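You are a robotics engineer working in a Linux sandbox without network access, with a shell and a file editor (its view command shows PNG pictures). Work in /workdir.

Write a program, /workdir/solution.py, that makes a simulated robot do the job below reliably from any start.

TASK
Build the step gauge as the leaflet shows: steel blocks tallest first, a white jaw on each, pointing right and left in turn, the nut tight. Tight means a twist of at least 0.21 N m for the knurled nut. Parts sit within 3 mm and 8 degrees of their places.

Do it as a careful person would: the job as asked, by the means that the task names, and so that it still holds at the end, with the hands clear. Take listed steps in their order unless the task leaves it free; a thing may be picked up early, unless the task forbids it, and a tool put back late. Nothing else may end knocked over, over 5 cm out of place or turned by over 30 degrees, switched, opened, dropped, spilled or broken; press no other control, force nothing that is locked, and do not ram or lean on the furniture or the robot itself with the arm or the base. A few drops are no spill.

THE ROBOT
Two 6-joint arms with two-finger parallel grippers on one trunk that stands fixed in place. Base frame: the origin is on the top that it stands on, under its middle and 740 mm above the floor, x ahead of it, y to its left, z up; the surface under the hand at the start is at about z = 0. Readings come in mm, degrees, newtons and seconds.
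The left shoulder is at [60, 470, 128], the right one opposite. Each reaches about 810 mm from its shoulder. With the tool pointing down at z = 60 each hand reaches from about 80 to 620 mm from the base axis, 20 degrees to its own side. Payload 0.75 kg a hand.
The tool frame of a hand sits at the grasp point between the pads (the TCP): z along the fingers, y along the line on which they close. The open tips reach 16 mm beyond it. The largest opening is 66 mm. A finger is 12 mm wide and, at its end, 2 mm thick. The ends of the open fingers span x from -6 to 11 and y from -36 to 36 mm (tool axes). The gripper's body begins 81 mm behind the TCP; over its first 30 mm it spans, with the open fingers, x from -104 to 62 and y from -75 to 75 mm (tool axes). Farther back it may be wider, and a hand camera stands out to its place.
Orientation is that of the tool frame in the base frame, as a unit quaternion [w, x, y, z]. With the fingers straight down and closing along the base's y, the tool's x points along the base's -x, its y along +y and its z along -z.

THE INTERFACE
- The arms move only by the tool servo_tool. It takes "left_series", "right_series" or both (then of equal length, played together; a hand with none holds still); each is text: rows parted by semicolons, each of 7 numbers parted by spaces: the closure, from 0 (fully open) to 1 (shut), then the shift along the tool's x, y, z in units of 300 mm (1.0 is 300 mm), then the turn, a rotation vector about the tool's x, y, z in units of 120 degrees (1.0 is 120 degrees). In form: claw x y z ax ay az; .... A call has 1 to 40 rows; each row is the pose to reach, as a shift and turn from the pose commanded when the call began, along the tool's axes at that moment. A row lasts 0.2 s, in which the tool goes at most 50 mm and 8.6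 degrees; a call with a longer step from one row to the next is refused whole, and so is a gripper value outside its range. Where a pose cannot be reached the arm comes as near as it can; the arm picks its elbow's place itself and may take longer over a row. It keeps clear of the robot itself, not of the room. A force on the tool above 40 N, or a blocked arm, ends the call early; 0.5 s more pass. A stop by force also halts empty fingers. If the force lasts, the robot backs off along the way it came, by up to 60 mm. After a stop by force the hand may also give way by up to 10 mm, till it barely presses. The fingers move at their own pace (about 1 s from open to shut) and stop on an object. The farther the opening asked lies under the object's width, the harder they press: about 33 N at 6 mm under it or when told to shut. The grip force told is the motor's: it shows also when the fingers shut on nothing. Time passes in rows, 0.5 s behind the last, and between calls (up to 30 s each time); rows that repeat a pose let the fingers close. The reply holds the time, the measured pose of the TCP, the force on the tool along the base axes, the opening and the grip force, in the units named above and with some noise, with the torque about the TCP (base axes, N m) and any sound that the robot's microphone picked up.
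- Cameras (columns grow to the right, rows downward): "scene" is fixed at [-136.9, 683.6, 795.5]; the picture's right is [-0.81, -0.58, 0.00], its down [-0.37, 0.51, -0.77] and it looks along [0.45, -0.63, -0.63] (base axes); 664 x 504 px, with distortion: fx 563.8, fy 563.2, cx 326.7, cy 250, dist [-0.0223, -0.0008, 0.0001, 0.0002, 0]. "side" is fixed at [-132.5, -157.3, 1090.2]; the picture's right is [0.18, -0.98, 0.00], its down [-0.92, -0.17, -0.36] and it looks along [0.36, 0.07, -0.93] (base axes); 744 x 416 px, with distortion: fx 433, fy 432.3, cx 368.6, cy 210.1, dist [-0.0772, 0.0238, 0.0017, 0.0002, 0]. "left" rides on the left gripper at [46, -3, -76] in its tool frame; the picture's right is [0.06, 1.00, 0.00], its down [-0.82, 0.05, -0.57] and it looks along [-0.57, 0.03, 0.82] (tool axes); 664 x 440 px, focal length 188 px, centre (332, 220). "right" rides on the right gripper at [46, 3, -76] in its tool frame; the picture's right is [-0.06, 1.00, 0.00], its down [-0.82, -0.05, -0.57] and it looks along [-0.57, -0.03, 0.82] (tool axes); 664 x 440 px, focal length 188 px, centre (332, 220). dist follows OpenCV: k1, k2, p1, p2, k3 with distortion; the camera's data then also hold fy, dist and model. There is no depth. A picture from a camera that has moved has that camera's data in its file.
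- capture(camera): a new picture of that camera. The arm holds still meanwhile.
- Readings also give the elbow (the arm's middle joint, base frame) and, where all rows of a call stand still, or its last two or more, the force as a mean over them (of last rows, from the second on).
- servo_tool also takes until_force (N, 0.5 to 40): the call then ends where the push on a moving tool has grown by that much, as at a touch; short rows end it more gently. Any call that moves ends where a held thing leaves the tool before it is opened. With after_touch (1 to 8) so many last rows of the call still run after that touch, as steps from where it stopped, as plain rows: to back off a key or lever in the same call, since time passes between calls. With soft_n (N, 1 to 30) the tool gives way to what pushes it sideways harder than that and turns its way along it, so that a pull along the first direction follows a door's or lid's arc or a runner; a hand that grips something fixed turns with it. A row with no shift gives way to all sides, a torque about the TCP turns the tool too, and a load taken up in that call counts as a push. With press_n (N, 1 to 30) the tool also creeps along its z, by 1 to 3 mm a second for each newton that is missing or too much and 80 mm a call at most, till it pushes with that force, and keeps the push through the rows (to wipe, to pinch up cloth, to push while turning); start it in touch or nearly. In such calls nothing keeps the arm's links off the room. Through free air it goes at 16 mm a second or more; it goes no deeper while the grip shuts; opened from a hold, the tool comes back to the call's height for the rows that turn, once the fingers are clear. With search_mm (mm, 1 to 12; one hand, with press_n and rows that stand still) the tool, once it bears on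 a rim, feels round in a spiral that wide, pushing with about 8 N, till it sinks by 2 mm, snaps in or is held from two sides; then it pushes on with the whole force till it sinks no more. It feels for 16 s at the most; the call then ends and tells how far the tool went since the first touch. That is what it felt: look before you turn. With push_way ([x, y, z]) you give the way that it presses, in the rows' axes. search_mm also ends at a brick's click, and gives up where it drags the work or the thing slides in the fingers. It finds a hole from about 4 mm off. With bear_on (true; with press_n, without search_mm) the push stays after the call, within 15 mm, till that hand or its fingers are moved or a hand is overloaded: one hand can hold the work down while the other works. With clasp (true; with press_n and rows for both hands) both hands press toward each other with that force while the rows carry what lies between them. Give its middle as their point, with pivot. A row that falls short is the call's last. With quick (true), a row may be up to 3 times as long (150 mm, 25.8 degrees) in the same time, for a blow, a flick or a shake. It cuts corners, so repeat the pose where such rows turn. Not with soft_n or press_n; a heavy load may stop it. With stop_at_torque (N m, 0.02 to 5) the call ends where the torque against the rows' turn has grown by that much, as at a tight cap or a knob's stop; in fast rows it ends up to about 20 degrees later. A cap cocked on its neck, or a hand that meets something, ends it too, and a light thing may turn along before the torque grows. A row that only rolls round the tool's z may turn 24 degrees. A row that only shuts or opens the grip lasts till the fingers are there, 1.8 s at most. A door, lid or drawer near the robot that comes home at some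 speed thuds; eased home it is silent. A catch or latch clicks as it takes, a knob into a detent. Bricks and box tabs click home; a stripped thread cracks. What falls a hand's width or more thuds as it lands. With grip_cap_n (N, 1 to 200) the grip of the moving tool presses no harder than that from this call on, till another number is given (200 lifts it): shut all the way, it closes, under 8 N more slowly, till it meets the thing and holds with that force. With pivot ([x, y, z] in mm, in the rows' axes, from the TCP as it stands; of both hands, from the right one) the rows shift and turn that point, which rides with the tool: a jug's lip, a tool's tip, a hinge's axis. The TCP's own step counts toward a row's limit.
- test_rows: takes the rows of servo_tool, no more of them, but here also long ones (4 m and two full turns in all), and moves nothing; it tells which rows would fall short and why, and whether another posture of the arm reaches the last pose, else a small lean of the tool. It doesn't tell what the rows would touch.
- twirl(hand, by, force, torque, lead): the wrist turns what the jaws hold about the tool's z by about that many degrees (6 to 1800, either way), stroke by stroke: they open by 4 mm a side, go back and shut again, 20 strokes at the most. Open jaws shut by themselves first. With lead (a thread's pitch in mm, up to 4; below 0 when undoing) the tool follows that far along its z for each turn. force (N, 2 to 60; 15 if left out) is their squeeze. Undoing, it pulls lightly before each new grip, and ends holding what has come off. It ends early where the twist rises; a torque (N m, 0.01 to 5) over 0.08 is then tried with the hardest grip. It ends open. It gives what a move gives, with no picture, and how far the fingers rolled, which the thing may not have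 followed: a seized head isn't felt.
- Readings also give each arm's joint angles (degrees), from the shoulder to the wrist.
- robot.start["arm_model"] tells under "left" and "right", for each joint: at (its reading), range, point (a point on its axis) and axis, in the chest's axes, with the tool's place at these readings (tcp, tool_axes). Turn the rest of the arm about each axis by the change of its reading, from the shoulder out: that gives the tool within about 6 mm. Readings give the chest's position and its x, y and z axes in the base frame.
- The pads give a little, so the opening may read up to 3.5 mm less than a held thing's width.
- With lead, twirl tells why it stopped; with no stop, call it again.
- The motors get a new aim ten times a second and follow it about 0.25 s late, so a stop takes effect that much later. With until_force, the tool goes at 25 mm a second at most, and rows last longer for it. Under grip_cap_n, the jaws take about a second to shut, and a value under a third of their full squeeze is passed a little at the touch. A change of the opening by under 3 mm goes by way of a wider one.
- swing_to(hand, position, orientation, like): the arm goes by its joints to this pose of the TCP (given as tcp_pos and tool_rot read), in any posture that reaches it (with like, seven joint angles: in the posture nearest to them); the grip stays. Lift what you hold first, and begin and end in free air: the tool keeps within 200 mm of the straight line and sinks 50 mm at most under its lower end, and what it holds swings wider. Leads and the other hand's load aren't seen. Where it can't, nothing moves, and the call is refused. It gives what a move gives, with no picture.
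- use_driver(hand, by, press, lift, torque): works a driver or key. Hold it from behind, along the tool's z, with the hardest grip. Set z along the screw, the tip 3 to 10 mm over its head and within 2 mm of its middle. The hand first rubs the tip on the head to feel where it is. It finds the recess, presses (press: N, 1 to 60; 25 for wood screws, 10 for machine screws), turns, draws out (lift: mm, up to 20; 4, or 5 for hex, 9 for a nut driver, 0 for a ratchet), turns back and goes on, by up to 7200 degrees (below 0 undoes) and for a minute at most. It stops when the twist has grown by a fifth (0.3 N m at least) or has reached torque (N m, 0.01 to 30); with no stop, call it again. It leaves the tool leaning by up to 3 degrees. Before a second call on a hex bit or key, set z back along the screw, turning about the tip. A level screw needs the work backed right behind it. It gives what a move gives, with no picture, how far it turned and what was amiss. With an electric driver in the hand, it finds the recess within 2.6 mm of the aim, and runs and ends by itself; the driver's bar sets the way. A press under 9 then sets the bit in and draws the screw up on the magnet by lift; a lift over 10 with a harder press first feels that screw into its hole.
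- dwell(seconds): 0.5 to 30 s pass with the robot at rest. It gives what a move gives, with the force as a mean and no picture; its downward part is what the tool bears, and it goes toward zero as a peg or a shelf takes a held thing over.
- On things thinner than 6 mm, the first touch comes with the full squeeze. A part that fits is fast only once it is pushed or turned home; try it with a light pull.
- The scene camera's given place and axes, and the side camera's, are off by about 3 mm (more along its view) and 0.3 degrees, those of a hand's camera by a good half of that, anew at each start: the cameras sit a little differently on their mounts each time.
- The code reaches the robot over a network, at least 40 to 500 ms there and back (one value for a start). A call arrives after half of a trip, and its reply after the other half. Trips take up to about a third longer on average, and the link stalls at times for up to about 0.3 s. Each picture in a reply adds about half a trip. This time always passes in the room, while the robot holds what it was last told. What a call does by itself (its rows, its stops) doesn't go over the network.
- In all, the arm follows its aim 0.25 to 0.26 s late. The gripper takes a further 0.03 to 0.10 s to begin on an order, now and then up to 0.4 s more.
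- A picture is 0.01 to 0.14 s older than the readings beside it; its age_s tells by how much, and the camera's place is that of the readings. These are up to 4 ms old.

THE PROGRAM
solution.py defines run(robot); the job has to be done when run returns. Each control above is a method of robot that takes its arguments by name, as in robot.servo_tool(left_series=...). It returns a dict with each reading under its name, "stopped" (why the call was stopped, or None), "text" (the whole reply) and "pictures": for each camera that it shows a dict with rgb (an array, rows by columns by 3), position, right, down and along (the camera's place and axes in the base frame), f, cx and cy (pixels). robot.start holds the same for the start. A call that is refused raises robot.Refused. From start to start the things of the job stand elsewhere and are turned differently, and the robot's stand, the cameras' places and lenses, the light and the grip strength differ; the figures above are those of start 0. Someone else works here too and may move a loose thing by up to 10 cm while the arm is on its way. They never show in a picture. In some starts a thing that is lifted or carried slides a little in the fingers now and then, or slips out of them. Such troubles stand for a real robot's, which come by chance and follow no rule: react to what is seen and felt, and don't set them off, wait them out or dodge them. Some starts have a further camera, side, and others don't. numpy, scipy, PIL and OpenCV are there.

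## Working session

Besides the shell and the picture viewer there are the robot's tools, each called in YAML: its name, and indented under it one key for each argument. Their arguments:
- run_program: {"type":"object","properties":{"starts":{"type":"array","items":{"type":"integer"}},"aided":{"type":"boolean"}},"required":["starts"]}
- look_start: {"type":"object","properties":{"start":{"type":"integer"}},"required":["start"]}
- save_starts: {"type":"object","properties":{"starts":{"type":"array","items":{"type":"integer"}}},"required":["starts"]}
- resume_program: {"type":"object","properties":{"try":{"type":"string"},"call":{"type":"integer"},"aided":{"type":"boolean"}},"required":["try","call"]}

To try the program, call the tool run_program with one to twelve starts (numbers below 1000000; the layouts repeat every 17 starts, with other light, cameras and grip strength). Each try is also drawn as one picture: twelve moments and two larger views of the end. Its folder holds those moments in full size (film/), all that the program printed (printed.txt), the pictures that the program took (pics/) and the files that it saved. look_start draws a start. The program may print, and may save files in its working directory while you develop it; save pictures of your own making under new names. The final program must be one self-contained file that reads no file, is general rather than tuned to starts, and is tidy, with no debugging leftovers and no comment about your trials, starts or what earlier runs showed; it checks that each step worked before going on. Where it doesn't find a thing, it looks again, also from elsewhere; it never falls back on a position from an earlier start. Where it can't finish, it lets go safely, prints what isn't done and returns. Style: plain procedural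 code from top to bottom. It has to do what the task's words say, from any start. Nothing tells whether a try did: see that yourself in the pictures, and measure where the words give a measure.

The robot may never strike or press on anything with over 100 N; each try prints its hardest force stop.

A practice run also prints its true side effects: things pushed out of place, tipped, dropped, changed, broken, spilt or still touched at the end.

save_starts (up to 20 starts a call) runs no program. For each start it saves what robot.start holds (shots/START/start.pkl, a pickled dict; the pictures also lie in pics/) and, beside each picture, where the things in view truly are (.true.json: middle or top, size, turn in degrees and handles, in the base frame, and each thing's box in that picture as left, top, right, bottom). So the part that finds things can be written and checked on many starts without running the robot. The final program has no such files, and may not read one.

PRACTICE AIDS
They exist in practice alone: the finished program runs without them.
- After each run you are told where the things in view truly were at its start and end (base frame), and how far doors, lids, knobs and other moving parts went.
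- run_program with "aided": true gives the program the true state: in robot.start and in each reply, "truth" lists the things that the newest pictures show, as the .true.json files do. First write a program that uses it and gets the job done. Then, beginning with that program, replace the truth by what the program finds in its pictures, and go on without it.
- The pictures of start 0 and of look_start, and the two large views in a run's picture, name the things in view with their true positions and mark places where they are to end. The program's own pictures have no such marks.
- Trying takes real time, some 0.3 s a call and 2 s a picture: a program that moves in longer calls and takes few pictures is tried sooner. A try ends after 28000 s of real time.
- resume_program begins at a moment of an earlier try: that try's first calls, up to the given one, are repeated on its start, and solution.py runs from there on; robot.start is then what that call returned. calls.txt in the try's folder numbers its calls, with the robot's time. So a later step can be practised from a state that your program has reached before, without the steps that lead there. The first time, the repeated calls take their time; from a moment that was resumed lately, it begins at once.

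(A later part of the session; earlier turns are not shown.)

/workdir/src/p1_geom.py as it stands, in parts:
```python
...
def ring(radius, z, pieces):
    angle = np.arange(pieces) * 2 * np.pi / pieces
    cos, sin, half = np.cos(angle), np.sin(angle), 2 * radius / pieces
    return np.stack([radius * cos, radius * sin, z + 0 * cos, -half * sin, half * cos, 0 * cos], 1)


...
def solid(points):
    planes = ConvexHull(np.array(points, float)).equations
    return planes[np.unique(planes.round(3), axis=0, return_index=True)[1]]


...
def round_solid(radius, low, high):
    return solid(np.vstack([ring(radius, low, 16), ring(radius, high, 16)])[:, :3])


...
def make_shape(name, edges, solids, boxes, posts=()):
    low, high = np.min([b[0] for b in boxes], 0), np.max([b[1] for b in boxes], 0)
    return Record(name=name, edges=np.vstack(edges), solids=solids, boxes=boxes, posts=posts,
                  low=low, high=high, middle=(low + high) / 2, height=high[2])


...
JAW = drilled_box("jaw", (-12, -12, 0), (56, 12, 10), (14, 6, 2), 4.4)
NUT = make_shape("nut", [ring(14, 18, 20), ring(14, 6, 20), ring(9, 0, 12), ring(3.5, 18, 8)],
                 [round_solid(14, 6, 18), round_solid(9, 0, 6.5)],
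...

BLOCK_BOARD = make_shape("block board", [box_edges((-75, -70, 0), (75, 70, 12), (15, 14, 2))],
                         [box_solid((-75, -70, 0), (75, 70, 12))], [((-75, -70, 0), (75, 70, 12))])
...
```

```bash
cd /workdir; cat src/p6_b_find.py src/p7_grip.py; cat dev/common.py dev/t_lib.py dev/t_62.py dev/t_66.py dev/brief.sh
```

```text
# ---------------------------------------------------------------- telling parts apart

ORDER = [shape for block in BLOCKS for shape in (block, JAW)] + [NUT]


def tinted(shot):
    """The picture by its colour ratios, in which mirroring steel stands out from what it mirrors."""
    red, green, blue = np.log(shot.rgb.astype(np.float32) + 10).transpose(2, 0, 1)
    tone = cv2.GaussianBlur(np.dstack([2 * (red - green), 2 * (blue - green), 0.3 * green]) + 20, (0, 0), 0.7)
    return Record(**{**vars(shot), "tone": tone, "light": (tone / 3.6) ** (1 / 0.227), "edge_maps": None})


def resting(shape, turn, place):
    """The shape, turned, with its middle over the place and its lowest corner on the table."""
    pose = turn @ frame(-shape.middle)
    return shift(*place[:2], -make_thing(shape, pose).low[2]) @ pose


def grounds(cell, place, margin):
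    """The heights on which something can rest within a margin of this place."""
    levels = {0}
    for thing in cell.boards + [cell.base]:
        local = carry(inverse(thing.pose), place)[:2]
        for low, high in thing.shape.boxes:
            outside = np.maximum(low[:2] - local, local - high[:2]).max()
            if high[2] <= PLATE_TOP and outside < margin:
                levels = {high[2]} if outside < -margin else levels | {high[2]}
    return np.array(sorted(levels))


def judged(shots, shape, pose, others):
    """How well the pictures bear a pose out, when each may shift it a little."""
    fits = [fit([shot], shape, pose, 0.5, 1, others=others, reaches=(2, 1.5, 1)) for shot in shots]
    return Record(shape=shape, pose=pose, each=[one for one, _ in fits], score=np.mean([score for _, score in fits]),
                  merit=sum(support([shot], shape, one, others) for shot, (one, _) in zip(shots, fits)))


def best_of(findings):
    return max(findings, key=lambda finding: finding.merit)


def search(shots, shape, turns, place, radius, heights, others, lean_slack, keep):
    """Try the shape at these turns round a place, then fit and judge the likeliest."""
    steps = np.arange(-radius, radius + 0.1, 1.5)
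    moves = grid(steps, steps, heights)
    found = best_few([scan(shots, shape, resting(shape, turn, place), moves, others) for turn in turns], keep)
    poses = [fit(shots, shape, pose, (lean_slack, lean_slack, 6), (4, 4, 2.5), others=others,
                 reaches=(4, 3, 3, 2, 1.5, 1, 1))[0] for pose, _ in found]
    return [judged(shots, shape, pose, others) for pose in poses]


def hole_merit(shots, finding, turn):
    """How well the pictures show the bore's mouths, with the shape turned about its middle."""
    mouths = Record(edges=finding.shape.edges[-20:], solids=finding.shape.solids, posts=())
    return sum(support([shot], mouths, pose @ turn) for shot, pose in zip(shots, finding.each))


def with_hole_seen(shots, finding, turns):
    """Of the turns that leave a shape's outline as it is, take the one that has its bore in the right place."""
    turns = [turned(np.eye(4), turn, finding.shape.middle) for turn in turns]
    log('      hole',[round(hole_merit(shots, finding, turn),1) for turn in turns]) #DEV
    finding.pose = finding.pose @ max(turns, key=lambda turn: hole_merit(shots, finding, turn))
    return finding


def identify_jaw(shots, place, others):
    rough = best_of(search(shots, JAW, [about_z(a) for a in range(0, 180, 6)], place, 21, (0, 8, 16), others, 8, 4))
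    turns = [about_z(heading(rough.pose[:, 0]) + a) @ about_y(b) @ about_x(c)
             for a, b, c in grid((-5, 0, 5), range(-33, 34, 11), (-32, -16, 0, 16, 32))]
    findings = search(shots, JAW, turns, carry(rough.pose, JAW.middle), 6, (0, 2.5, 5, 8, 12, 16), others, 8, 10)
    return with_hole_seen(shots, best_of(findings + [rough]), [(0, 0, 0), (0, 0, 180)])


def identify_block(cell, shots, shapes, place, others):
    """The best pose for each of these blocks: standing, lying or, failing that, leaning."""
    tints, findings = [tinted(shot) for shot in shots], []
    heights = np.add.outer(grounds(cell, place, 16), (-2, 0, 2)).ravel()
    for shape in shapes:
        for turns in ([about_z(a) for a in range(0, 90, 9)], [about_z(a) @ about_x(90) for a in range(0, 180, 9)]):
            for finding in search(tints, shape, turns, place, 15, heights, others, 1, 2):
                block = make_thing(shape, finding.pose)
                finding.merit -= 0.3 * np.abs(grounds(cell, block.middle, 5) - block.low[2]).min() ** 2
                findings.append(finding)
    log('      flat %.2f %.0f'%(best_of(findings).score,best_of(findings).merit)) #DEV
    if best_of(findings).score < 0.6:
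        turns = [about_z(a) @ about_x(b) for a, b in grid(range(0, 360, 10), (15, 30, 45, 60, 75))]
        for shape in shapes:
            for finding in search(tints, shape, turns, place, 12, (0, 3), others, 8, 4):
                finding.merit *= 0.9
                if np.abs(finding.pose[2, :3]).max() < 0.975:
                    findings.append(finding)
    best = [best_of([finding for finding in findings if finding.shape is shape]) for shape in shapes]
    return [with_hole_seen(shots, finding, [(0, 0, 0), (90, 0, 0), (0, 90, 0)]) if finding.shape.height == 24 else finding
            for finding in best]


def identify_nut(cell, shots, place, others):
    heights = np.add.outer(grounds(cell, place, 16), (-2, 0, 2)).ravel()
    return best_of(search(shots, NUT, [np.eye(4), about_x(180)], place, 15, heights, others, 2, 2))


def others_near(cell, point, but=None):
    things = cell.boards + [cell.leaflet, cell.base] + cell.built + cell.parts
    return solids_of([thing for thing in things if thing is not but and gaps(np.array([point]), thing)[0] < 120])


def close_shots(cell, target, span, leans, count):
    """Pictures of a place from several sides, by the nearer hand; the fingers stay above all loose parts."""
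    carpet = fixture("carpet", np.eye(4), ((-200, -600, 0), (800, 600, 44)))
    for arm in sorted(cell.arms, key=lambda arm: norm(arm.shoulder - target)):
        goals = viewpoints(arm, target, span, leans, obstacles(cell) + [carpet], 10)
        if len(goals) >= count:
            shots = []
            for goal in spread_out(arm, goals, count):
                go(cell, arm, goal, [carpet])
                shots.append(look(arm))
            return shots
    return []


def examine(cell, place, wanted):
    """Look at a place from near by; gives a finding for each of the wanted shapes that it may be."""
    shots = close_shots(cell, place + (0, 0, 15), 150, (28, 42), 3)
    for s in shots: keep('close %d %d'%tuple(place[:2]),s) #DEV
    return identify(cell, shots, place, wanted) if shots else []


def identify(cell, shots, place, wanted):
    others = [] if not cell.parts else solids_of(cell.parts) + solids_of([cell.base])
    near = (norm(MAP_POINTS - place) < 14).reshape(len(MAP_X), -1)
    blocks, findings = [shape for shape in BLOCKS if any(shape is one for one in wanted)], []
    if overhead(shots, 16)[BRASS][near].mean() > 0.2:
        findings = [identify_nut(cell, shots, place, others)]
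    else:
        findings = [identify_jaw(shots, place, others)]
        if blocks and findings[0].score < 0.7:
            findings = max(findings, identify_block(cell, shots, blocks, place, others), key=lambda some: best_of(some).merit)
    return findings if best_of(findings).score > 0.4 else []


def missing(cell):
    """The shapes that are neither built in, nor held, nor known to lie somewhere."""
    known = [part.shape for part in cell.built + cell.parts] + [arm.load for arm in cell.arms]
    return [shape for k, shape in enumerate(ORDER)
            if sum(shape is one for one in ORDER[:k + 1]) > sum(shape is one for one in known)]


def take_stock(cell, shots):
    """Forget the parts that have gone from their places, and examine new patches till no part is missing."""
    def under(part):
        return gaps(MAP_POINTS + (0, 0, part.middle[2]), part)

    patches = patch_map(cell, shots)
    cell.parts = [part for part in cell.parts if patches[under(part) < 2].max() > 0.45]
    wanted, blocks = missing(cell), []
    for part in cell.parts:
        patches[under(part) < 12] = 0
    for _ in range(len(wanted) + 6):
        if patches.max() < (0.45 if len(missing(cell)) > len(blocks) else 0.65):
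            break
        place = MAP_POINTS[patches.argmax()]
        strength=patches.max() #DEV
        patches[norm(MAP_POINTS - place) < 20] = 0
        findings = examine(cell, place, wanted)
        log('  patch %.2f'%strength,place[:2],[(f.shape.name[:3],round(f.merit),round(f.score,2)) for f in findings],'' if not findings else (carry(best_of(findings).pose,best_of(findings).shape.middle).round(),round(heading(best_of(findings).pose[:,0])),round(lean_of(best_of(findings).pose)))) #DEV
        if findings:
            part = make_thing(best_of(findings).shape, best_of(findings).pose)
            patches[under(part) < 12] = 0
            if any(norm(part.middle - other.middle) < 15 for other in cell.parts + [block for block, _ in blocks]):
                continue
            if part.shape is JAW or part.shape is NUT:
                cell.parts.append(part)
            else:
                blocks.append((part, findings))
    if blocks:
        merits = [[finding.merit for finding in findings] for _, findings in blocks]
        for row, column in zip(*linear_sum_assignment(merits, maximize=True)):
            cell.parts.append(make_thing(blocks[row][1][column].shape, blocks[row][1][column].pose))


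# ---------------------------------------------------------------- grips
# A grip is the tool's pose in the part's frame; the fingers close along the part's y.

LOWEST_HOVER = ROD_TOP + 8
STEEP = -0.55  # at the table, the fingers must point down by this much at least


def grip_at(along, up, lean, flip, pad=4):
    """The fingertips lie at (along, 0, up), and the hand leans toward the part's +x."""
    return shift(along, 0, up) @ about_y(lean) @ about_z(180 * flip) @ DOWN @ shift(-pad, 0, -15.3)


def grips_of(shape):
    """All grips for a shape, each with a cost."""
    if shape is NUT:
        return [(grip_at(0, 7, lean, 1, 1), abs(lean) * 2) for lean in (0, 20, -20, 35, -35)]
    if shape is JAW:
        choices = [(21, 42, 0), (20, 52, 2), (23, 32, 4), (25, 22, 14), (34, 10, 26), (43, 0, 40), (47, -12, 55),
                   (36, 0, 32), (41, -6, 42), (22, 0, 24), (22, -25, 24), (8, 0, 24), (2, -20, 28)]
        return [(grip_at(along, 1.8 + 5.2 * abs(np.sin(np.radians(lean))) + rise, lean, flip), cost + 5 * rise)
                for along, lean, cost in choices for flip in (0, 1) for rise in (0, 2.5)]
    grips = []
    for lean, cost in ((30, 0), (18, 0), (44, 8), (53, 12), (62, 18), (0, 8), (80, 30)):
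        for rise in (0, 10)[:1 + (shape.height > 20)]:
            up = 2.3 + 5.2 * np.sin(np.radians(lean)) + rise
            end_on = 4 + 14 * (10 < lean < 50)  # unflipped, the camera sees one face only and hardly any tilt
            grips += [(grip_at(-lean / 15, up, lean, flip), cost + rise + end_on * (1 - flip)) for flip in (0, 1)]
    return grips


def symmetries(shape):
    if shape is NUT:
        return [about_z(angle) for angle in range(0, 360, 20)]
    over = shift(0, 0, shape.height) @ about_x(180)
    spins = [np.eye(4)] if shape is JAW else [about_z(angle) for angle in range(0, 360, 90)]
    return spins + [over @ spin for spin in spins]


def way_out(tool):
    """Straight up, as nearly as the plane between the fingers allows."""
    way = np.array([0, 0, 1]) - tool[2, 1] * tool[:3, 1]
    return way / norm(way)


def table_cost(arm, tool, things, shape):
    """Cost of gripping or releasing a part on the table with this pose, and the opening to use."""
    if tool[2, 2] > STEEP:
        return np.inf, None
    stops = [joints_for(arm, frame(way_out(tool) * rise) @ tool) for rise in (0, 12, 40)]
    reach = min(map(joint_room, stops))
    if reach < 3 or abs(stops[0][5] - stops[2][5]) > 90:
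        return np.inf, None
    body = min(body_room(arm, joints, things) for joints in stops)
    if body < 6:
        return np.inf, None
    for gap, cost in ((9, 0), (6, 3), (3.5, 10)):
        opening = 2 * (shape.high[1] + gap)
        rooms = [distance(carry(tool_at(arm, joints), finger_points(wide)), things)
                 for joints, wide in ((stops[0], opening), (stops[0], 2 * shape.high[1]), (stops[1], opening))]
        if min(rooms) > 0.7:
            return cost + 40 / reach + 80 / body + 0.04 * max(0, lean_of(tool @ DOWN) - 30) ** 1.5, opening
    return np.inf, None


def rod_cost(arm, tool, things, shape, level):
    """Cost of bringing a part down the rod to this tool pose, and how far above it the hand must let go."""
    top = joints_for(arm, shift(0, 0, LOWEST_HOVER - level) @ tool)
    if joint_room(top) < 3 or (shape is NUT and tool[2, 2] > -0.99):
        return np.inf, None
    for drop in range(0, 1 if shape is NUT else max(1, min(49, ROD_TOP - 25 - level)), 6):
        stops = [joints_for(arm, shift(0, 0, rise) @ tool) for rise in np.linspace(drop, max(drop, ROD_TOP - level), 4)]
        reach = min(map(joint_room, stops + [top]))
        if reach < 3 or abs(stops[0][5] - top[5]) > 90:
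            continue
        body = min(body_room(arm, joints, things) for joints in stops)
        fingers = min(distance(carry(tool_at(arm, joints), finger_points(wide)), things)
                      for joints in stops for wide in (2 * shape.high[1], 2 * shape.high[1] + 12))
        if body > 5 and fingers > 0.7:
            return 80 / reach + 60 / body + 6 / fingers + 3 * drop + max(0, 45 - top[2]), drop
    return np.inf, None


def spins_of(cell, shape):
    """How a part is to be turned on the rod; the nut may come at any angle."""
    if shape is NUT:
        return symmetries(NUT)
    jaws = sum(part.shape is JAW for part in cell.built)
    return [about_z(180 * jaws if shape is JAW else -90)]


def cheapest(options, count=1):
    return sorted((option for option in options if option.cost < np.inf), key=lambda option: option.cost)[:count]


def doubt(cell, arm, kind):
    return 12 * cell.failed.count((arm.name, kind))


def rod_options(cell, shape, things):
    """The arms and grips with which the next part can go onto the rod."""
    level, options = stack_top(cell), []
    for arm, (kind, (grip, cost)) in itertools.product(cell.arms, enumerate(grips_of(shape))):
        for spin in spins_of(cell, shape):
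            more, drop = rod_cost(arm, cell.base.pose @ shift(0, 0, level) @ spin @ grip, things, shape, level)
            options.append(Record(arm=arm, kind=kind, grip=grip, spin=spin, drop=drop, more=more, cost=cost + more))
    best = {}
    for option in cheapest(options, None):
        best.setdefault((option.arm.name, option.kind), option)
    return best


def pick_options(cell, part):
    things, options = obstacles(cell, but=part), []
    for arm, (kind, (grip, cost)) in itertools.product(cell.arms, enumerate(grips_of(part.shape))):
        for symmetry in symmetries(part.shape):
            more, opening = table_cost(arm, part.pose @ symmetry @ grip, things, part.shape)
            options.append(Record(part=part, arm=arm, kind=kind, grip=grip, symmetry=symmetry, opening=opening,
                                  cost=cost + more + doubt(cell, arm, kind)))
    return options


def stack_top(cell):
    return STACK_FOOT + int(sum(part.shape.height for part in cell.built))


def free_spots(part, things, base):
    """Roomy places on the table, those in reach of both hands and on the way to the base first."""
    spots = grid(np.arange(90, 421, 30), np.arange(-300, 301, 30), [0])
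    rooms = np.min([gaps(spots, thing) for thing in things], 0)
    order = np.argsort(np.abs(spots[:, 1]) + 0.5 * norm(spots - (part.middle + base.middle) / 2) - 2 * np.minimum(rooms, 90))
    return spots[order][rooms[order] > norm(part.shape.high[:2] - part.shape.middle[:2]) + 12][:40]


def relay_plan(cell, part, picks, rods):
    """A free spot where one grip can set the part down and one that suits the rod can take it up.

    The part is stood upright if any of the grips can do that, else it is laid on its side."""
    shape, things, plans = part.shape, obstacles(cell, but=part), []
    puts, takes = {(pick.arm.name, pick.kind): pick for pick in picks[::-1]}, cheapest(rods.values(), 6)
    rests = [np.eye(4), about_y(-90)][:1 if shape is JAW else 2]
    for rest in rests:
        fitting = cheapest((pick for pick in puts.values() if (rest @ pick.grip)[2, 2] < STEEP), 6)
        for spot in free_spots(part, things, cell.base):
            for angle in range(0, 360, 30):
                pose = resting(shape, about_z(angle) @ rest, spot)
                put = cheapest(Record(pick=pick, cost=pick.cost + table_cost(pick.arm, pose @ pick.grip, things, shape)[0])
                               for pick in fitting)
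                if put:
                    costs = [rod.cost + table_cost(rod.arm, pose @ symmetry @ rod.grip, things, shape)[0]
                             for rod in takes for symmetry in symmetries(shape)]
                    plans.append(Record(pick=put[0].pick, spot=pose, rod=None, cost=put[0].cost + min(costs + [500])))
            if sum(plan.cost < 500 for plan in plans) > 8:
                break
        if plans:
            break
    return cheapest(plans)


def plan_for(cell, parts):
    """How to get one of these like parts a step nearer: straight onto the rod, or by way of a spot on the table."""
    shape = parts[0].shape
    picks = cheapest((pick for part in parts for pick in pick_options(cell, part)), None)
    if not picks:
        raise Trouble(f"the {shape.name} cannot be gripped")
    handiest = picks[0].part
    rods = rod_options(cell, shape, obstacles(cell, but=handiest))
    if not rods:
        raise Trouble(f"no hand can put the {shape.name} on the rod")
    plans = cheapest(Record(pick=pick, rod=rods[pick.arm.name, pick.kind], spot=None,
                            cost=pick.cost + rods[pick.arm.name, pick.kind].more)
                     for pick in picks if (pick.arm.name, pick.kind) in rods)
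    if not plans or plans[0].cost > cheapest(rods.values())[0].cost + 40:
        relays = relay_plan(cell, handiest, [pick for pick in picks if pick.part is handiest], rods)
        plans = plans if plans and (not relays or plans[0].cost < relays[0].cost + 5) else relays
    if not plans:
        raise Trouble(f"no way to bring the {shape.name} to the rod")
    return plans[0]

# ---- dev helpers
import pickle, time, os
np.set_printoptions(precision=2,suppress=True,linewidth=170)
def bare_arm(a): return Record(**{k:v for k,v in vars(a).items() if k not in('robot','reply')})
def bare(s):
    d={k:v for k,v in vars(s).items() if k not in('tone','light','edge_maps','arm','materials')}
    d['rgb']=cv2.imencode('.png',s.rgb)[1]
    if hasattr(s,'arm'): d['arm']=bare_arm(s.arm)
    return d
def truth_all(rep):
    return {(t['name'],tuple(t['centre'])):t for t in rep.get('truth',[])}
def true_of(rep,name):
    return [t for t in rep['truth'] if t['name']==name]
SHOTS=[]
import builtins
def log(*a):
    with open('log.txt','a') as f: builtins.print(*a,file=f)
def print(*a): log(*a); builtins.print(*a)
def keep(label,s,items=()):
    with open('shots.pkl','ab') as f: pickle.dump((label,bare(s),[(sh.name,p) for sh,p in items]),f)
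SEEN=set()
P=builtins.print
def tr(robot,cam='scene'):
    T=robot.capture(camera=cam)['truth']
    return ' '.join('%s %s y%.0f t%.1f'%(t['name'][-4:],np.array(t['centre']),t['yaw'],t.get('tilt',0)) for t in T if t['name'][-3:] in('ase','nut'))
def rebuilt(robot,run,k,count,load=True):
    import glob
    f=open(glob.glob('/workdir/runs/%s/shots.pkl'%run)[0],'rb'); L=[]
    while f.peek(1): L.append(pickle.load(f))
    label,d,items=L[k]; S={s.name:s for s in BLOCKS+[JAW,NUT,BASE]}
    arm=d['arm']; arm.robot=robot; arm.load=S[arm.load.name] if arm.load and load else None; note(arm,robot.dwell(seconds=.5)); arm.goal=arm.read
    base=make_thing(BASE,flat(items[1][1]))
    cell=make_cell(robot); other=[e['arm'] for _,e,_ in L[:k] if 'arm' in e and e['arm'].name!=arm.name][-1]
    other.robot=robot; other.load=None; note(other,arm.reply); other.goal=other.read
    cell.arms=sorted([arm,other],key=lambda a:a.name); cell.base=base; cell.mapped=True
    cell.leaflet=make_thing(LEAFLET,shift(900,0,0))
    for shape in ORDER[:count]: cell.built.append(make_thing(shape,base.pose@shift(0,0,stack_top(cell))@spins_of(cell,shape)[0]))
    return cell,arm
log=P
def run(robot):
    cell,arm=rebuilt(robot,'032_start62',132,8)
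    nut=cell.base.pose@shift(0,0,146)
    for k in range(3):
        let_go_of_nut(arm,nut); nut=sight_nut(arm,nut); take_hold_of_nut(arm,nut); P(tr(robot))
        if k==0: P(run_down(arm,nut),arm.read[5],tr(robot))
        else:
            globals()['TIGHT']=.6
            P(draw_tight(arm,nut),tr(robot))
    let_go_of_nut(arm,nut)
def run(robot):
    cell,arm=rebuilt(robot,'032_start66',87,8)
    P(arm.reply[arm.name+'_tcp_pos'],arm.read,arm.width,(arm.hold[:3,3]).round(1),tr(robot)); s=look(arm); keep('seat',s)
    for k in range(4):
        roll(arm,38,15)
        P(arm.reply[arm.name+'_tcp_pos'],arm.read.round(1),arm.reply[arm.name+'_force'],arm.reply[arm.name+'_moment'],tr(robot))
    keep('seat',look(arm))
    z=tool_now(arm)[2,3]; straight(arm,shift(0,0,6)@tool_now(arm),pace=3); P('pull',tool_now(arm)[2,3]-z,arm.reply[arm.name+'_force'],tr(robot))
#!/bin/bash
# brief.sh RUN [width] [extra exclude]
for f in /workdir/runs/$1*/log.txt; do echo "== $(basename $(dirname $f))"; grep -v "^   hold\|^    slide\|^      hole\|^      flat\|^   base\|  stroke True\|at grip\|tip at${3:+\|$3}" $f | sed 's/np.float64//g; s/array//g; s/  */ /g; s/\[ /[/g' | cut -c1-${2:-110}; done
```

```bash
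cd /workdir; awk '/--- the nut/,/--- the job/' dev/full_032.py; grep -A40 "PLAN.*nut" runs/032_start69/log.txt | cut -c1-170 | tail -45
```

```text
# ---------------------------------------------------------------- the nut

TIGHT = 0.275  # N m at the wrist: the 0.21 asked for, the wrist's own friction and a margin
ROLL_END = 152


def roll(arm, by, step, sink=0.0, **options):
    """Roll the wrist alone, sinking along the fingers meanwhile."""
    count = int(abs(by) / step) + 1
    rows = [frame((0, 0, sink * min(1, k / 3)), (0, 0, by * k / count)) for k in range(1, count + 1)]
    done = send(arm, np.eye(4), rows + rows[-1:] * 2, **options)
    arm.goal = arm.read
    return done


def straddle_nut(arm, base, nut):
    """Open the fingers, roll back and set them round the nut again; gives the nut's pose as seen."""
    def stance():
        return frame((*nut[:2, 3], base[2, 3] + ROD_TOP + 17), (0, 0, heading(-tool_now(arm)[:, 0]))) @ DOWN

    set_fingers(arm, 50)
    straight(arm, stance(), pace=6)
    roll(arm, -ROLL_END - arm.read[5], 22)
    shot = look(arm)
    fits = [fit([shot], NUT, nut, 2, 3, start=shift(x, y, 0) @ nut, reaches=(5, 4, 3, 2, 1.5, 1, 1))
            for x, y in grid((0, -3, 3), (0, -3, 3))]
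    nut, score = best_few(fits, 1)[0]
    log('   nut %.2f'%score,carry(inverse(base),nut[:3,3]).round(1),'lean %.1f'%lean_of(nut),'t',arm.reply['t']); keep('nut',shot,[(NUT,nut),(BASE,base)]) #DEV
    if score < 0.45:
        raise Trouble("the nut is not on the rod")
    settle(arm, stance(), within=0.9)
    set_fingers(arm, 0)
    if not 22 < arm.width < 30:
        raise Trouble("the fingers have missed the nut")
    return nut


def draw_tight(arm):
    """Turn on in small steps, bearing down so that the base stays put; gives the twist reached."""
    twists = [0, 0, 0]
    roll(arm, 0, 4, sink=4)
    while arm.read[5] < ROLL_END and np.mean(twists[-3:]) < TIGHT and sum(twist > 0.24 for twist in twists) < 7:
        roll(arm, 7 if max(twists) > 0.15 else 14, 5)
        twists.append(arm.reply[arm.name + "_moment"][2])
    log('   twists',twists[3:],'J6 %.0f'%arm.read[5]) #DEV
    roll(arm, -2, 4, sink=-6)
    return np.mean(twists[-3:])


def screw_on(cell, arm, spin):
    """Start the nut on the thread and turn it, stroke by stroke, till it is down and tight."""
    base = find_tip(cell, arm, spin)
    nut = frame((tool_now(arm) @ arm.hold)[:3, 3])
    free_running = roll(arm, ROLL_END - arm.read[5], 15, stop_at_torque=0.15)
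    arm.load = None
    twist = 0
    for _ in range(16):
        nut = straddle_nut(arm, base, nut)
        high = carry(inverse(base), nut[:3, 3])[2] - stack_top(cell)
        if free_running or high > 3:
            free_running = roll(arm, ROLL_END - arm.read[5], 15, sink=2.5, stop_at_torque=0.1)
            log('   stroke',free_running,'J6 %.0f'%arm.read[5],arm.reply[arm.name+'_moment'],carry(inverse(base),tool_now(arm)[:3,3]).round(1)) #DEV
        else:
            twist = draw_tight(arm)
            if twist > 0.25:
                break
    set_fingers(arm, 50)
    straight(arm, shift(0, 0, 30) @ tool_now(arm), pace=10)
    if twist <= 0.25:
        raise Trouble("the nut does not come tight")
    cell.built.append(make_thing(NUT, nut))
    print(f"The nut is tight with about {twist:.2f} N m.")


# ---------------------------------------------------------------- the job
PLAN t1705 nut [ 427. -293.    7.] right lean 0 flip 1 cost 29 open 44 drop 0
  sight 0.81 [-0.3  0.5 -0.4] [0.1 0.  0. ]
  at grip [-0.4 -1.1 -0.1] [0.6, -0.5, -1.6] None
   hold 0.82 [-0.4 -0.1 -1.5] tip -0.5 w 26.6
   base 0.81 [ -0.4   2.7 155.3] [-0.07 -0.49  0.5 ] from [ 52.  11. 180.]
   hold 0.82 [-0.  0.  0.] tip -0.0 w 26.6
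   base 0.78 [  0.6   1.4 157.6] [-0.65 -0.58  0.34] from [ -2.  28. 178.]
   tip at [0.5 1.7 1.4]
   aim [0 0] above [ -0.4   0.3 153.5]
   hold 0.83 [-0.  0. -0.] tip -0.2 w 26.6
   depth 2 [ -0.8   0.8 156.2] [ -1.2   1.8 157.5] [1.4, 1.1, -0.9]
   hold 0.85 [ 0.  0. -0.] tip 0.0 w 26.6
   depth 5 [ -0.7   0.6 154.2] [ -0.9   1.2 154. ] [1.1, 0.3, -2.0]
   hold 0.83 [-0.  0.  0.] tip -0.0 w 26.6
   depth 8 [  0.1   0.9 153.7] [ -0.7   2.5 155.9] [-1.5, -7.8, -4.0]
   hold 0.83 [ 0.1  0.  -0.1] tip -0.1 w 26.6
   base 0.74 [  1.5   1.5 155.7] [ 0.22 -0.57 -0.37] from [-42.  38. 164.]
   hold 0.82 [-0.   0.1  0.2] tip 0.2 w 26.6
   base 0.79 [  0.5   1.6 156.6] [-0.4  -0.65  0.44] from [ 23.  24. 176.]
   tip at [0.7 1.5 1.1]
   aim [0 0] above [  0.4   0.2 163.5]
   hold 0.79 [-0.  -0.1 -0.1] tip -0.5 w 26.6
   depth 2 [  0.9   0.4 150.9] [  0.    0.9 150.6] [2.8, 10.3, 6.9]
   nut 0.80 [ -0.3   0.4 151.8] lean 0.5 t 1820.9
   stroke True J6 152 [-0.31, 0.09, 0.05] [  0.6   0.5 173.8]
   nut 0.79 [  0.2   0.3 150.4] lean 0.1 t 1843.2
   stroke True J6 152 [-0.01, 0.08, 0.06] [  0.2   0.  171.9]
   nut 0.80 [  0.2   0.1 149.5] lean 0.8 t 1867.3
   stroke True J6 152 [-0.24, 0.21, 0.04] [ -0.1  -1.6 170.3]
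   nut 0.77 [ -0.1   0.3 148.9] lean 0.6 t 1890.8
   stroke True J6 152 [0.03, -0.21, 0.01] [  0.4   0.5 175. ]
   nut 0.81 [ -0.6   0.3 148.2] lean 0.5 t 1913.5
   stroke True J6 151 [0.16, -0.08, 0.03] [  0.4   0.7 175.8]
   nut 0.79 [ -0.1   0.4 147.5] lean 0.7 t 1937.5
   stroke True J6 152 [0.21, 0.09, 0.05] [  0.5   0.3 172.1]
   nut 0.81 [ -0.    0.6 146.5] lean 1.1 t 1956.4
   stroke True J6 151 [0.31, 0.02, 0.11] [  0.2  -0.1 167.6]
   nut 0.79 [  0.    0.9 145.5] lean 1.6 t 1980.7
   stroke False J6 -132 [0.17, -0.06, -0.15] [  1.2   0.1 173.5]
   nut 0.78 [ -0.2   0.7 145.5] lean 1.2 t 1995.1
   twists [0.13, 0.15, 0.26, 0.31, 0.36] J6 -98
```

```bash
cd /workdir; python3 - <<'E'
import re
p='src/p1_geom.py'; s=open(p).read()
old=s[s.index('NUT = make_shape'):s.index('BLOCK_BOARD = ')]
new='''KNURL = [ring(13, 18, 20), ring(14, 17, 20), ring(14, 6, 20)]
NUT = make_shape("nut", KNURL + [ring(9, 0, 12), ring(3.5, 18, 8)],
                 [solid(np.vstack(KNURL)[:, :3]), round_solid(9, 0, 6.5)],
                 [((-13, -13, 0), (13, 13, 18))], [(14, 7, 17, 3), (9, 0, 6, 2)])

'''
open(p,'w').write(s.replace(old,new))
E
cat dev/load.py dev/plan1.py dev/showshots.py; cat dev/hov.py | head -40
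```

```text
import sys,glob,pickle,time
for f in sorted(glob.glob('/workdir/src/p*.py')): exec(compile(open(f).read(),f,'exec'))
np.set_printoptions(precision=2,suppress=True,linewidth=170)
def draw(shot,shape,pose,im,sc=1,o=(0,0),col=(0,255,255),others=()):
    W,T=outline(shot,shape,pose,others); T=T*.5; o=np.array(o)
    for a,b in zip(project(shot,W-T),project(shot,W+T)):
        cv2.line(im,tuple((((a-o+.5)*sc-.5)*8).astype(int)),tuple((((b-o+.5)*sc-.5)*8).astype(int)),col,1,cv2.LINE_AA,3)
def crop(shot,point,half,size,items=(),text=''):
    c=project(shot,np.array(point,float)).round().astype(int); o=c-half; sc=size/(2*half)
    P=cv2.copyMakeBorder(shot.rgb[:,:,::-1],600,600,600,600,cv2.BORDER_CONSTANT); o=o.clip(-590,500)
    im=cv2.resize(P[o[1]+600:o[1]+600+2*half,o[0]+600:o[0]+600+2*half],(size,size),interpolation=cv2.INTER_CUBIC)
    for k,(shape,pose) in enumerate(items): draw(shot,shape,pose,im,sc,o,[(0,255,255),(255,0,255),(255,255,0)][k%3])
    im=im[::-1,::-1].copy(); cv2.putText(im,text,(2,12),0,.42,(0,0,255),1); return im
def sheet(ims,cols,out='/workdir/dev/v.png'):
    H=max(i.shape[0] for i in ims);W=max(i.shape[1] for i in ims); g=np.zeros(((len(ims)+cols-1)//cols*H,cols*W,3),np.uint8)
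    for k,i in enumerate(ims): g[k//cols*H:k//cols*H+i.shape[0],k%cols*W:k%cols*W+i.shape[1]]=i
    cv2.imwrite(out,g)
def revive(d):
    d=dict(d); rgb=cv2.imdecode(d['rgb'],1)
    s=Record(**d); s.rgb=rgb; s.light=cv2.GaussianBlur(((rgb.astype(np.float32)+10)/265)**2.2,(0,0),0.6); s.tone=tone_of(s.light); s.edge_maps=None; s.materials=None
    return s
def data(n,name='data.pkl'):
    f=sorted(glob.glob(f'/workdir/runs/*_start{n}/{name}'))[-1]
    return pickle.load(open(f,'rb'))
def log(*a): pass
def keep(*a): pass
def kept(run):
    f=open(sorted(glob.glob('/workdir/runs/%s*/shots.pkl'%run))[-1],'rb'); L=[]
    while f.peek(1): L.append(pickle.load(f))
    return L
SV=(34,36,37,39,41,42,45,47,49,50)
def svdata(n,calibrated):
    D=data(n,'sv.pkl'); D['survey']=[revive(d) for d in D['survey']]; D['fixed']=[revive(d) for d in D['fixed']]; D['cal']=[revive(d) for d in D['cal']]
    if calibrated:
        for s in D['survey']+D['cal']: s.arm=[a for a in D['arms'] if a.name==s.arm.name][0]; place_shot(s)
    sys.path.insert(0,'/workdir'); from dev.layouts import layout
    T={(t['name'],tuple(t['centre'])):t for t in layout(D['layout'])+D['truth']}; D['truth']=list(T.values())
    if D['layout']==0: D['truth'].append(dict(name='step gauge leaflet',centre=[564,-121,133],yaw=-91))
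    if D['layout']==16: D['truth']+=[dict(name='step gauge leaflet',centre=[481,-21,133],yaw=-78),dict(name='jaw board',centre=[201,-173,8],yaw=-89)]
    D['pose']=lambda name:[shift(*t['centre'][:2],0)@about_z(t['yaw']) for t in D['truth'] if name in t['name']][0]
    return D
def err(a,b,mod=360): return '(%.0f,%.0f|%.1f)'%(*(a-b)[:2,3],(heading(a[:,0])-heading(b[:,0])+mod/2)%mod-mod/2)
COL=np.array([(60,120,60),(40,110,200),(0,220,255),(255,255,255),(40,40,40),(0,0,200)],float)
def mapim(sh): return np.tensordot(sh,COL,(0,0)).astype(np.uint8)[::-1,::-1].copy()
exec(open('/workdir/dev/load.py').read()); exec(open('/workdir/dev/fake.py').read()); exec(open('/workdir/dev/t_phys.py').read().split('def dev_setup')[0])
sys.path.insert(0,'/workdir'); from dev.layouts import layout
fl=lambda t:shift(*t['centre'][:2],0)@about_z(t['yaw'])
def true_cell(n):
    cell=make_cell(FakeRobot(n)); T=layout(n)
    cell.base=make_thing(BASE,fl([t for t in T if t['name']=='step gauge base'][0]))
    lf=[t for t in T if 'leaflet' in t['name']] or [dict(centre=[564,-121],yaw=-91) if n==0 else dict(centre=[481,-21],yaw=-78) if n==16 else dict(centre=[560,0],yaw=-90)]
    cell.leaflet=make_thing(LEAFLET,fl(lf[0]))
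    cell.walls=[fixture("wall", np.eye(4), box) for box in (((cell.leaflet.high[0], -700, 0), (cell.leaflet.high[0] + 99, 700, 800)), ((-200, -700, 0), (800, -565, 800)), ((-200, 565, 0), (800, 700, 800)))]
    for t in T:
        if 'board' in t['name']: cell.boards.append(make_thing(JAW_BOARD if 'jaw' in t['name'] else BLOCK_BOARD,fl(t)))
        elif shape_of(t):
            s=shape_of(t); c=list(t['centre']); 
            if s is JAW and t['tilt']: c[2]=21
            cell.parts.append(make_thing(s,frame(c,(0,0,t['yaw']))@about_y(90 if t['tilt']==90 else 0)@frame(-s.middle)))
    return cell
def tag(g): return '%d/%d'%(round(heading((-g[2,2],-g[0,2]))),int(g[0,0]>0))
if __name__=='__main__':
  for n in map(int,sys.argv[1:]):
    cell=true_cell(n); out=[]; t0=time.time()
    for shape in ORDER:
        o=shape.name[:2]
        try:
            for k in range(4):
                plan=plan_for(cell,[p for p in cell.parts if p.shape is shape]); pk=plan.pick
                o+=' %s%s'%(pk.arm.name[0],tag(pk.grip)); cell.parts=[p for p in cell.parts if p is not pk.part]
                if plan.rod: o+='d%d:%.0f'%(plan.rod.drop,plan.cost); break
                cell.parts.append(make_thing(shape,plan.spot))
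        except Trouble as e: o+=' !!'+str(e)
        cell.built.append(make_thing(shape,cell.base.pose@shift(0,0,stack_top(cell))@spins_of(cell,shape)[0])); out.append(o)
    print(n,' | '.join(out),'%.0fs'%(time.time()-t0))
exec(open('/workdir/dev/load.py').read())
S={s.name:s for s in BLOCKS+[JAW,NUT,BASE,JAW_BOARD,BLOCK_BOARD]}
L=kept(sys.argv[1]); ims=[]
sel=sys.argv[2].split(',') if len(sys.argv)>2 and sys.argv[2]!='-' else None
for k,(label,d,items) in enumerate(L):
    if sel and not any(label.startswith(x) or x==str(k) for x in sel): continue
    s=revive(d); ims.append(crop(s,carry(s.tool,(8,0,35)),110,int(sys.argv[3]) if len(sys.argv)>3 else 330,[(S[n],p) for n,p in items],'%d %s'%(k,label)))
sheet(ims,max(1,1900//ims[0].shape[1]) if len(ims)>3 else len(ims))
exec(open('/workdir/dev/load.py').read())
S={s.name:s for s in BLOCKS+[JAW,NUT,BASE]}
RUNS=['032_start%d'%n for n in (54,56,58,59,62,66,69,70)]+['027_start51','027_start55']
def built_for(count):
    cell=Record(built=[],base=make_thing(BASE,np.eye(4)))
    for shape in ORDER[:count]: cell.built.append(make_thing(shape,shift(0,0,stack_top(cell))@spins_of(cell,shape)[0]))
    return cell.built
def hovers(run):
    count=0; out=[]
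    for k,(label,d,items) in enumerate(kept(run)):
        if label=='hover':
            while ORDER[count].name!=items[0][0]: count+=1
            out.append((k,count,d,items))
    return out
def joined(things):
    return Record(name='gauge',edges=np.vstack([np.hstack([carry(t.pose,t.shape.edges[:,:3]),t.shape.edges[:,3:]@t.pose[:3,:3].T]) for t in things]),
        solids=solids_of(things),posts=BASE.posts,middle=np.array([0,0,130.]))
def gauge(count):
    shape=joined([make_thing(BASE,np.eye(4))]+built_for(count)); e=shape.edges[len(BASE.edges):]
    top=22+sum(s.height for s in ORDER[:count])
    shape.edges=np.vstack([BASE.edges,e[(e[:,2]>top-.5)&(np.abs(e[:,0])<16)]]); return shape
def new_sight(shot,shape,guess,others):
    head=carry(guess,shape.middle)
    found=[scan([shot],shape,turned(guess,turn,head),table_moves(7,.75),others) for turn in grid((-1.2,0,1.2),(-1.2,0,1.2),(0,))]
    fits=[fit([shot],shape,guess,(1,1,1.5),(4,4,2),pose,others=others) for pose,_ in best_few(found,3)]
    return max(fits,key=lambda r:support([shot],shape,r[0],others))
if __name__=='__main__':
    R=[]; t0=time.time()
    for run in RUNS[int(sys.argv[1])::2]:
        for k,count,d,items in hovers(run):
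            s=revive(d); old=items[1][1]; shape=gauge(count)
            others=solids_of([Record(shape=S[items[0][0]],pose=items[0][1])])
            guess=flat(old); guess=frame((carry(old,(0,0,120))-carry(guess,(0,0,120)))*(1,1,0))@guess
            new,score=new_sight(s,shape,guess,others)
            px=project(s,np.array([carry(old,(0,0,156)),carry(new,(0,0,156))]))
            R.append((run,k,count,old,new,score,norm(px[0]-px[1]),support([s],shape,old,others),support([s],shape,new,others),s.pose[:3,3]))
    pickle.dump(R,open('/tmp/hov%s.pkl'%sys.argv[1],'wb')); print(len(R),time.time()-t0)
```

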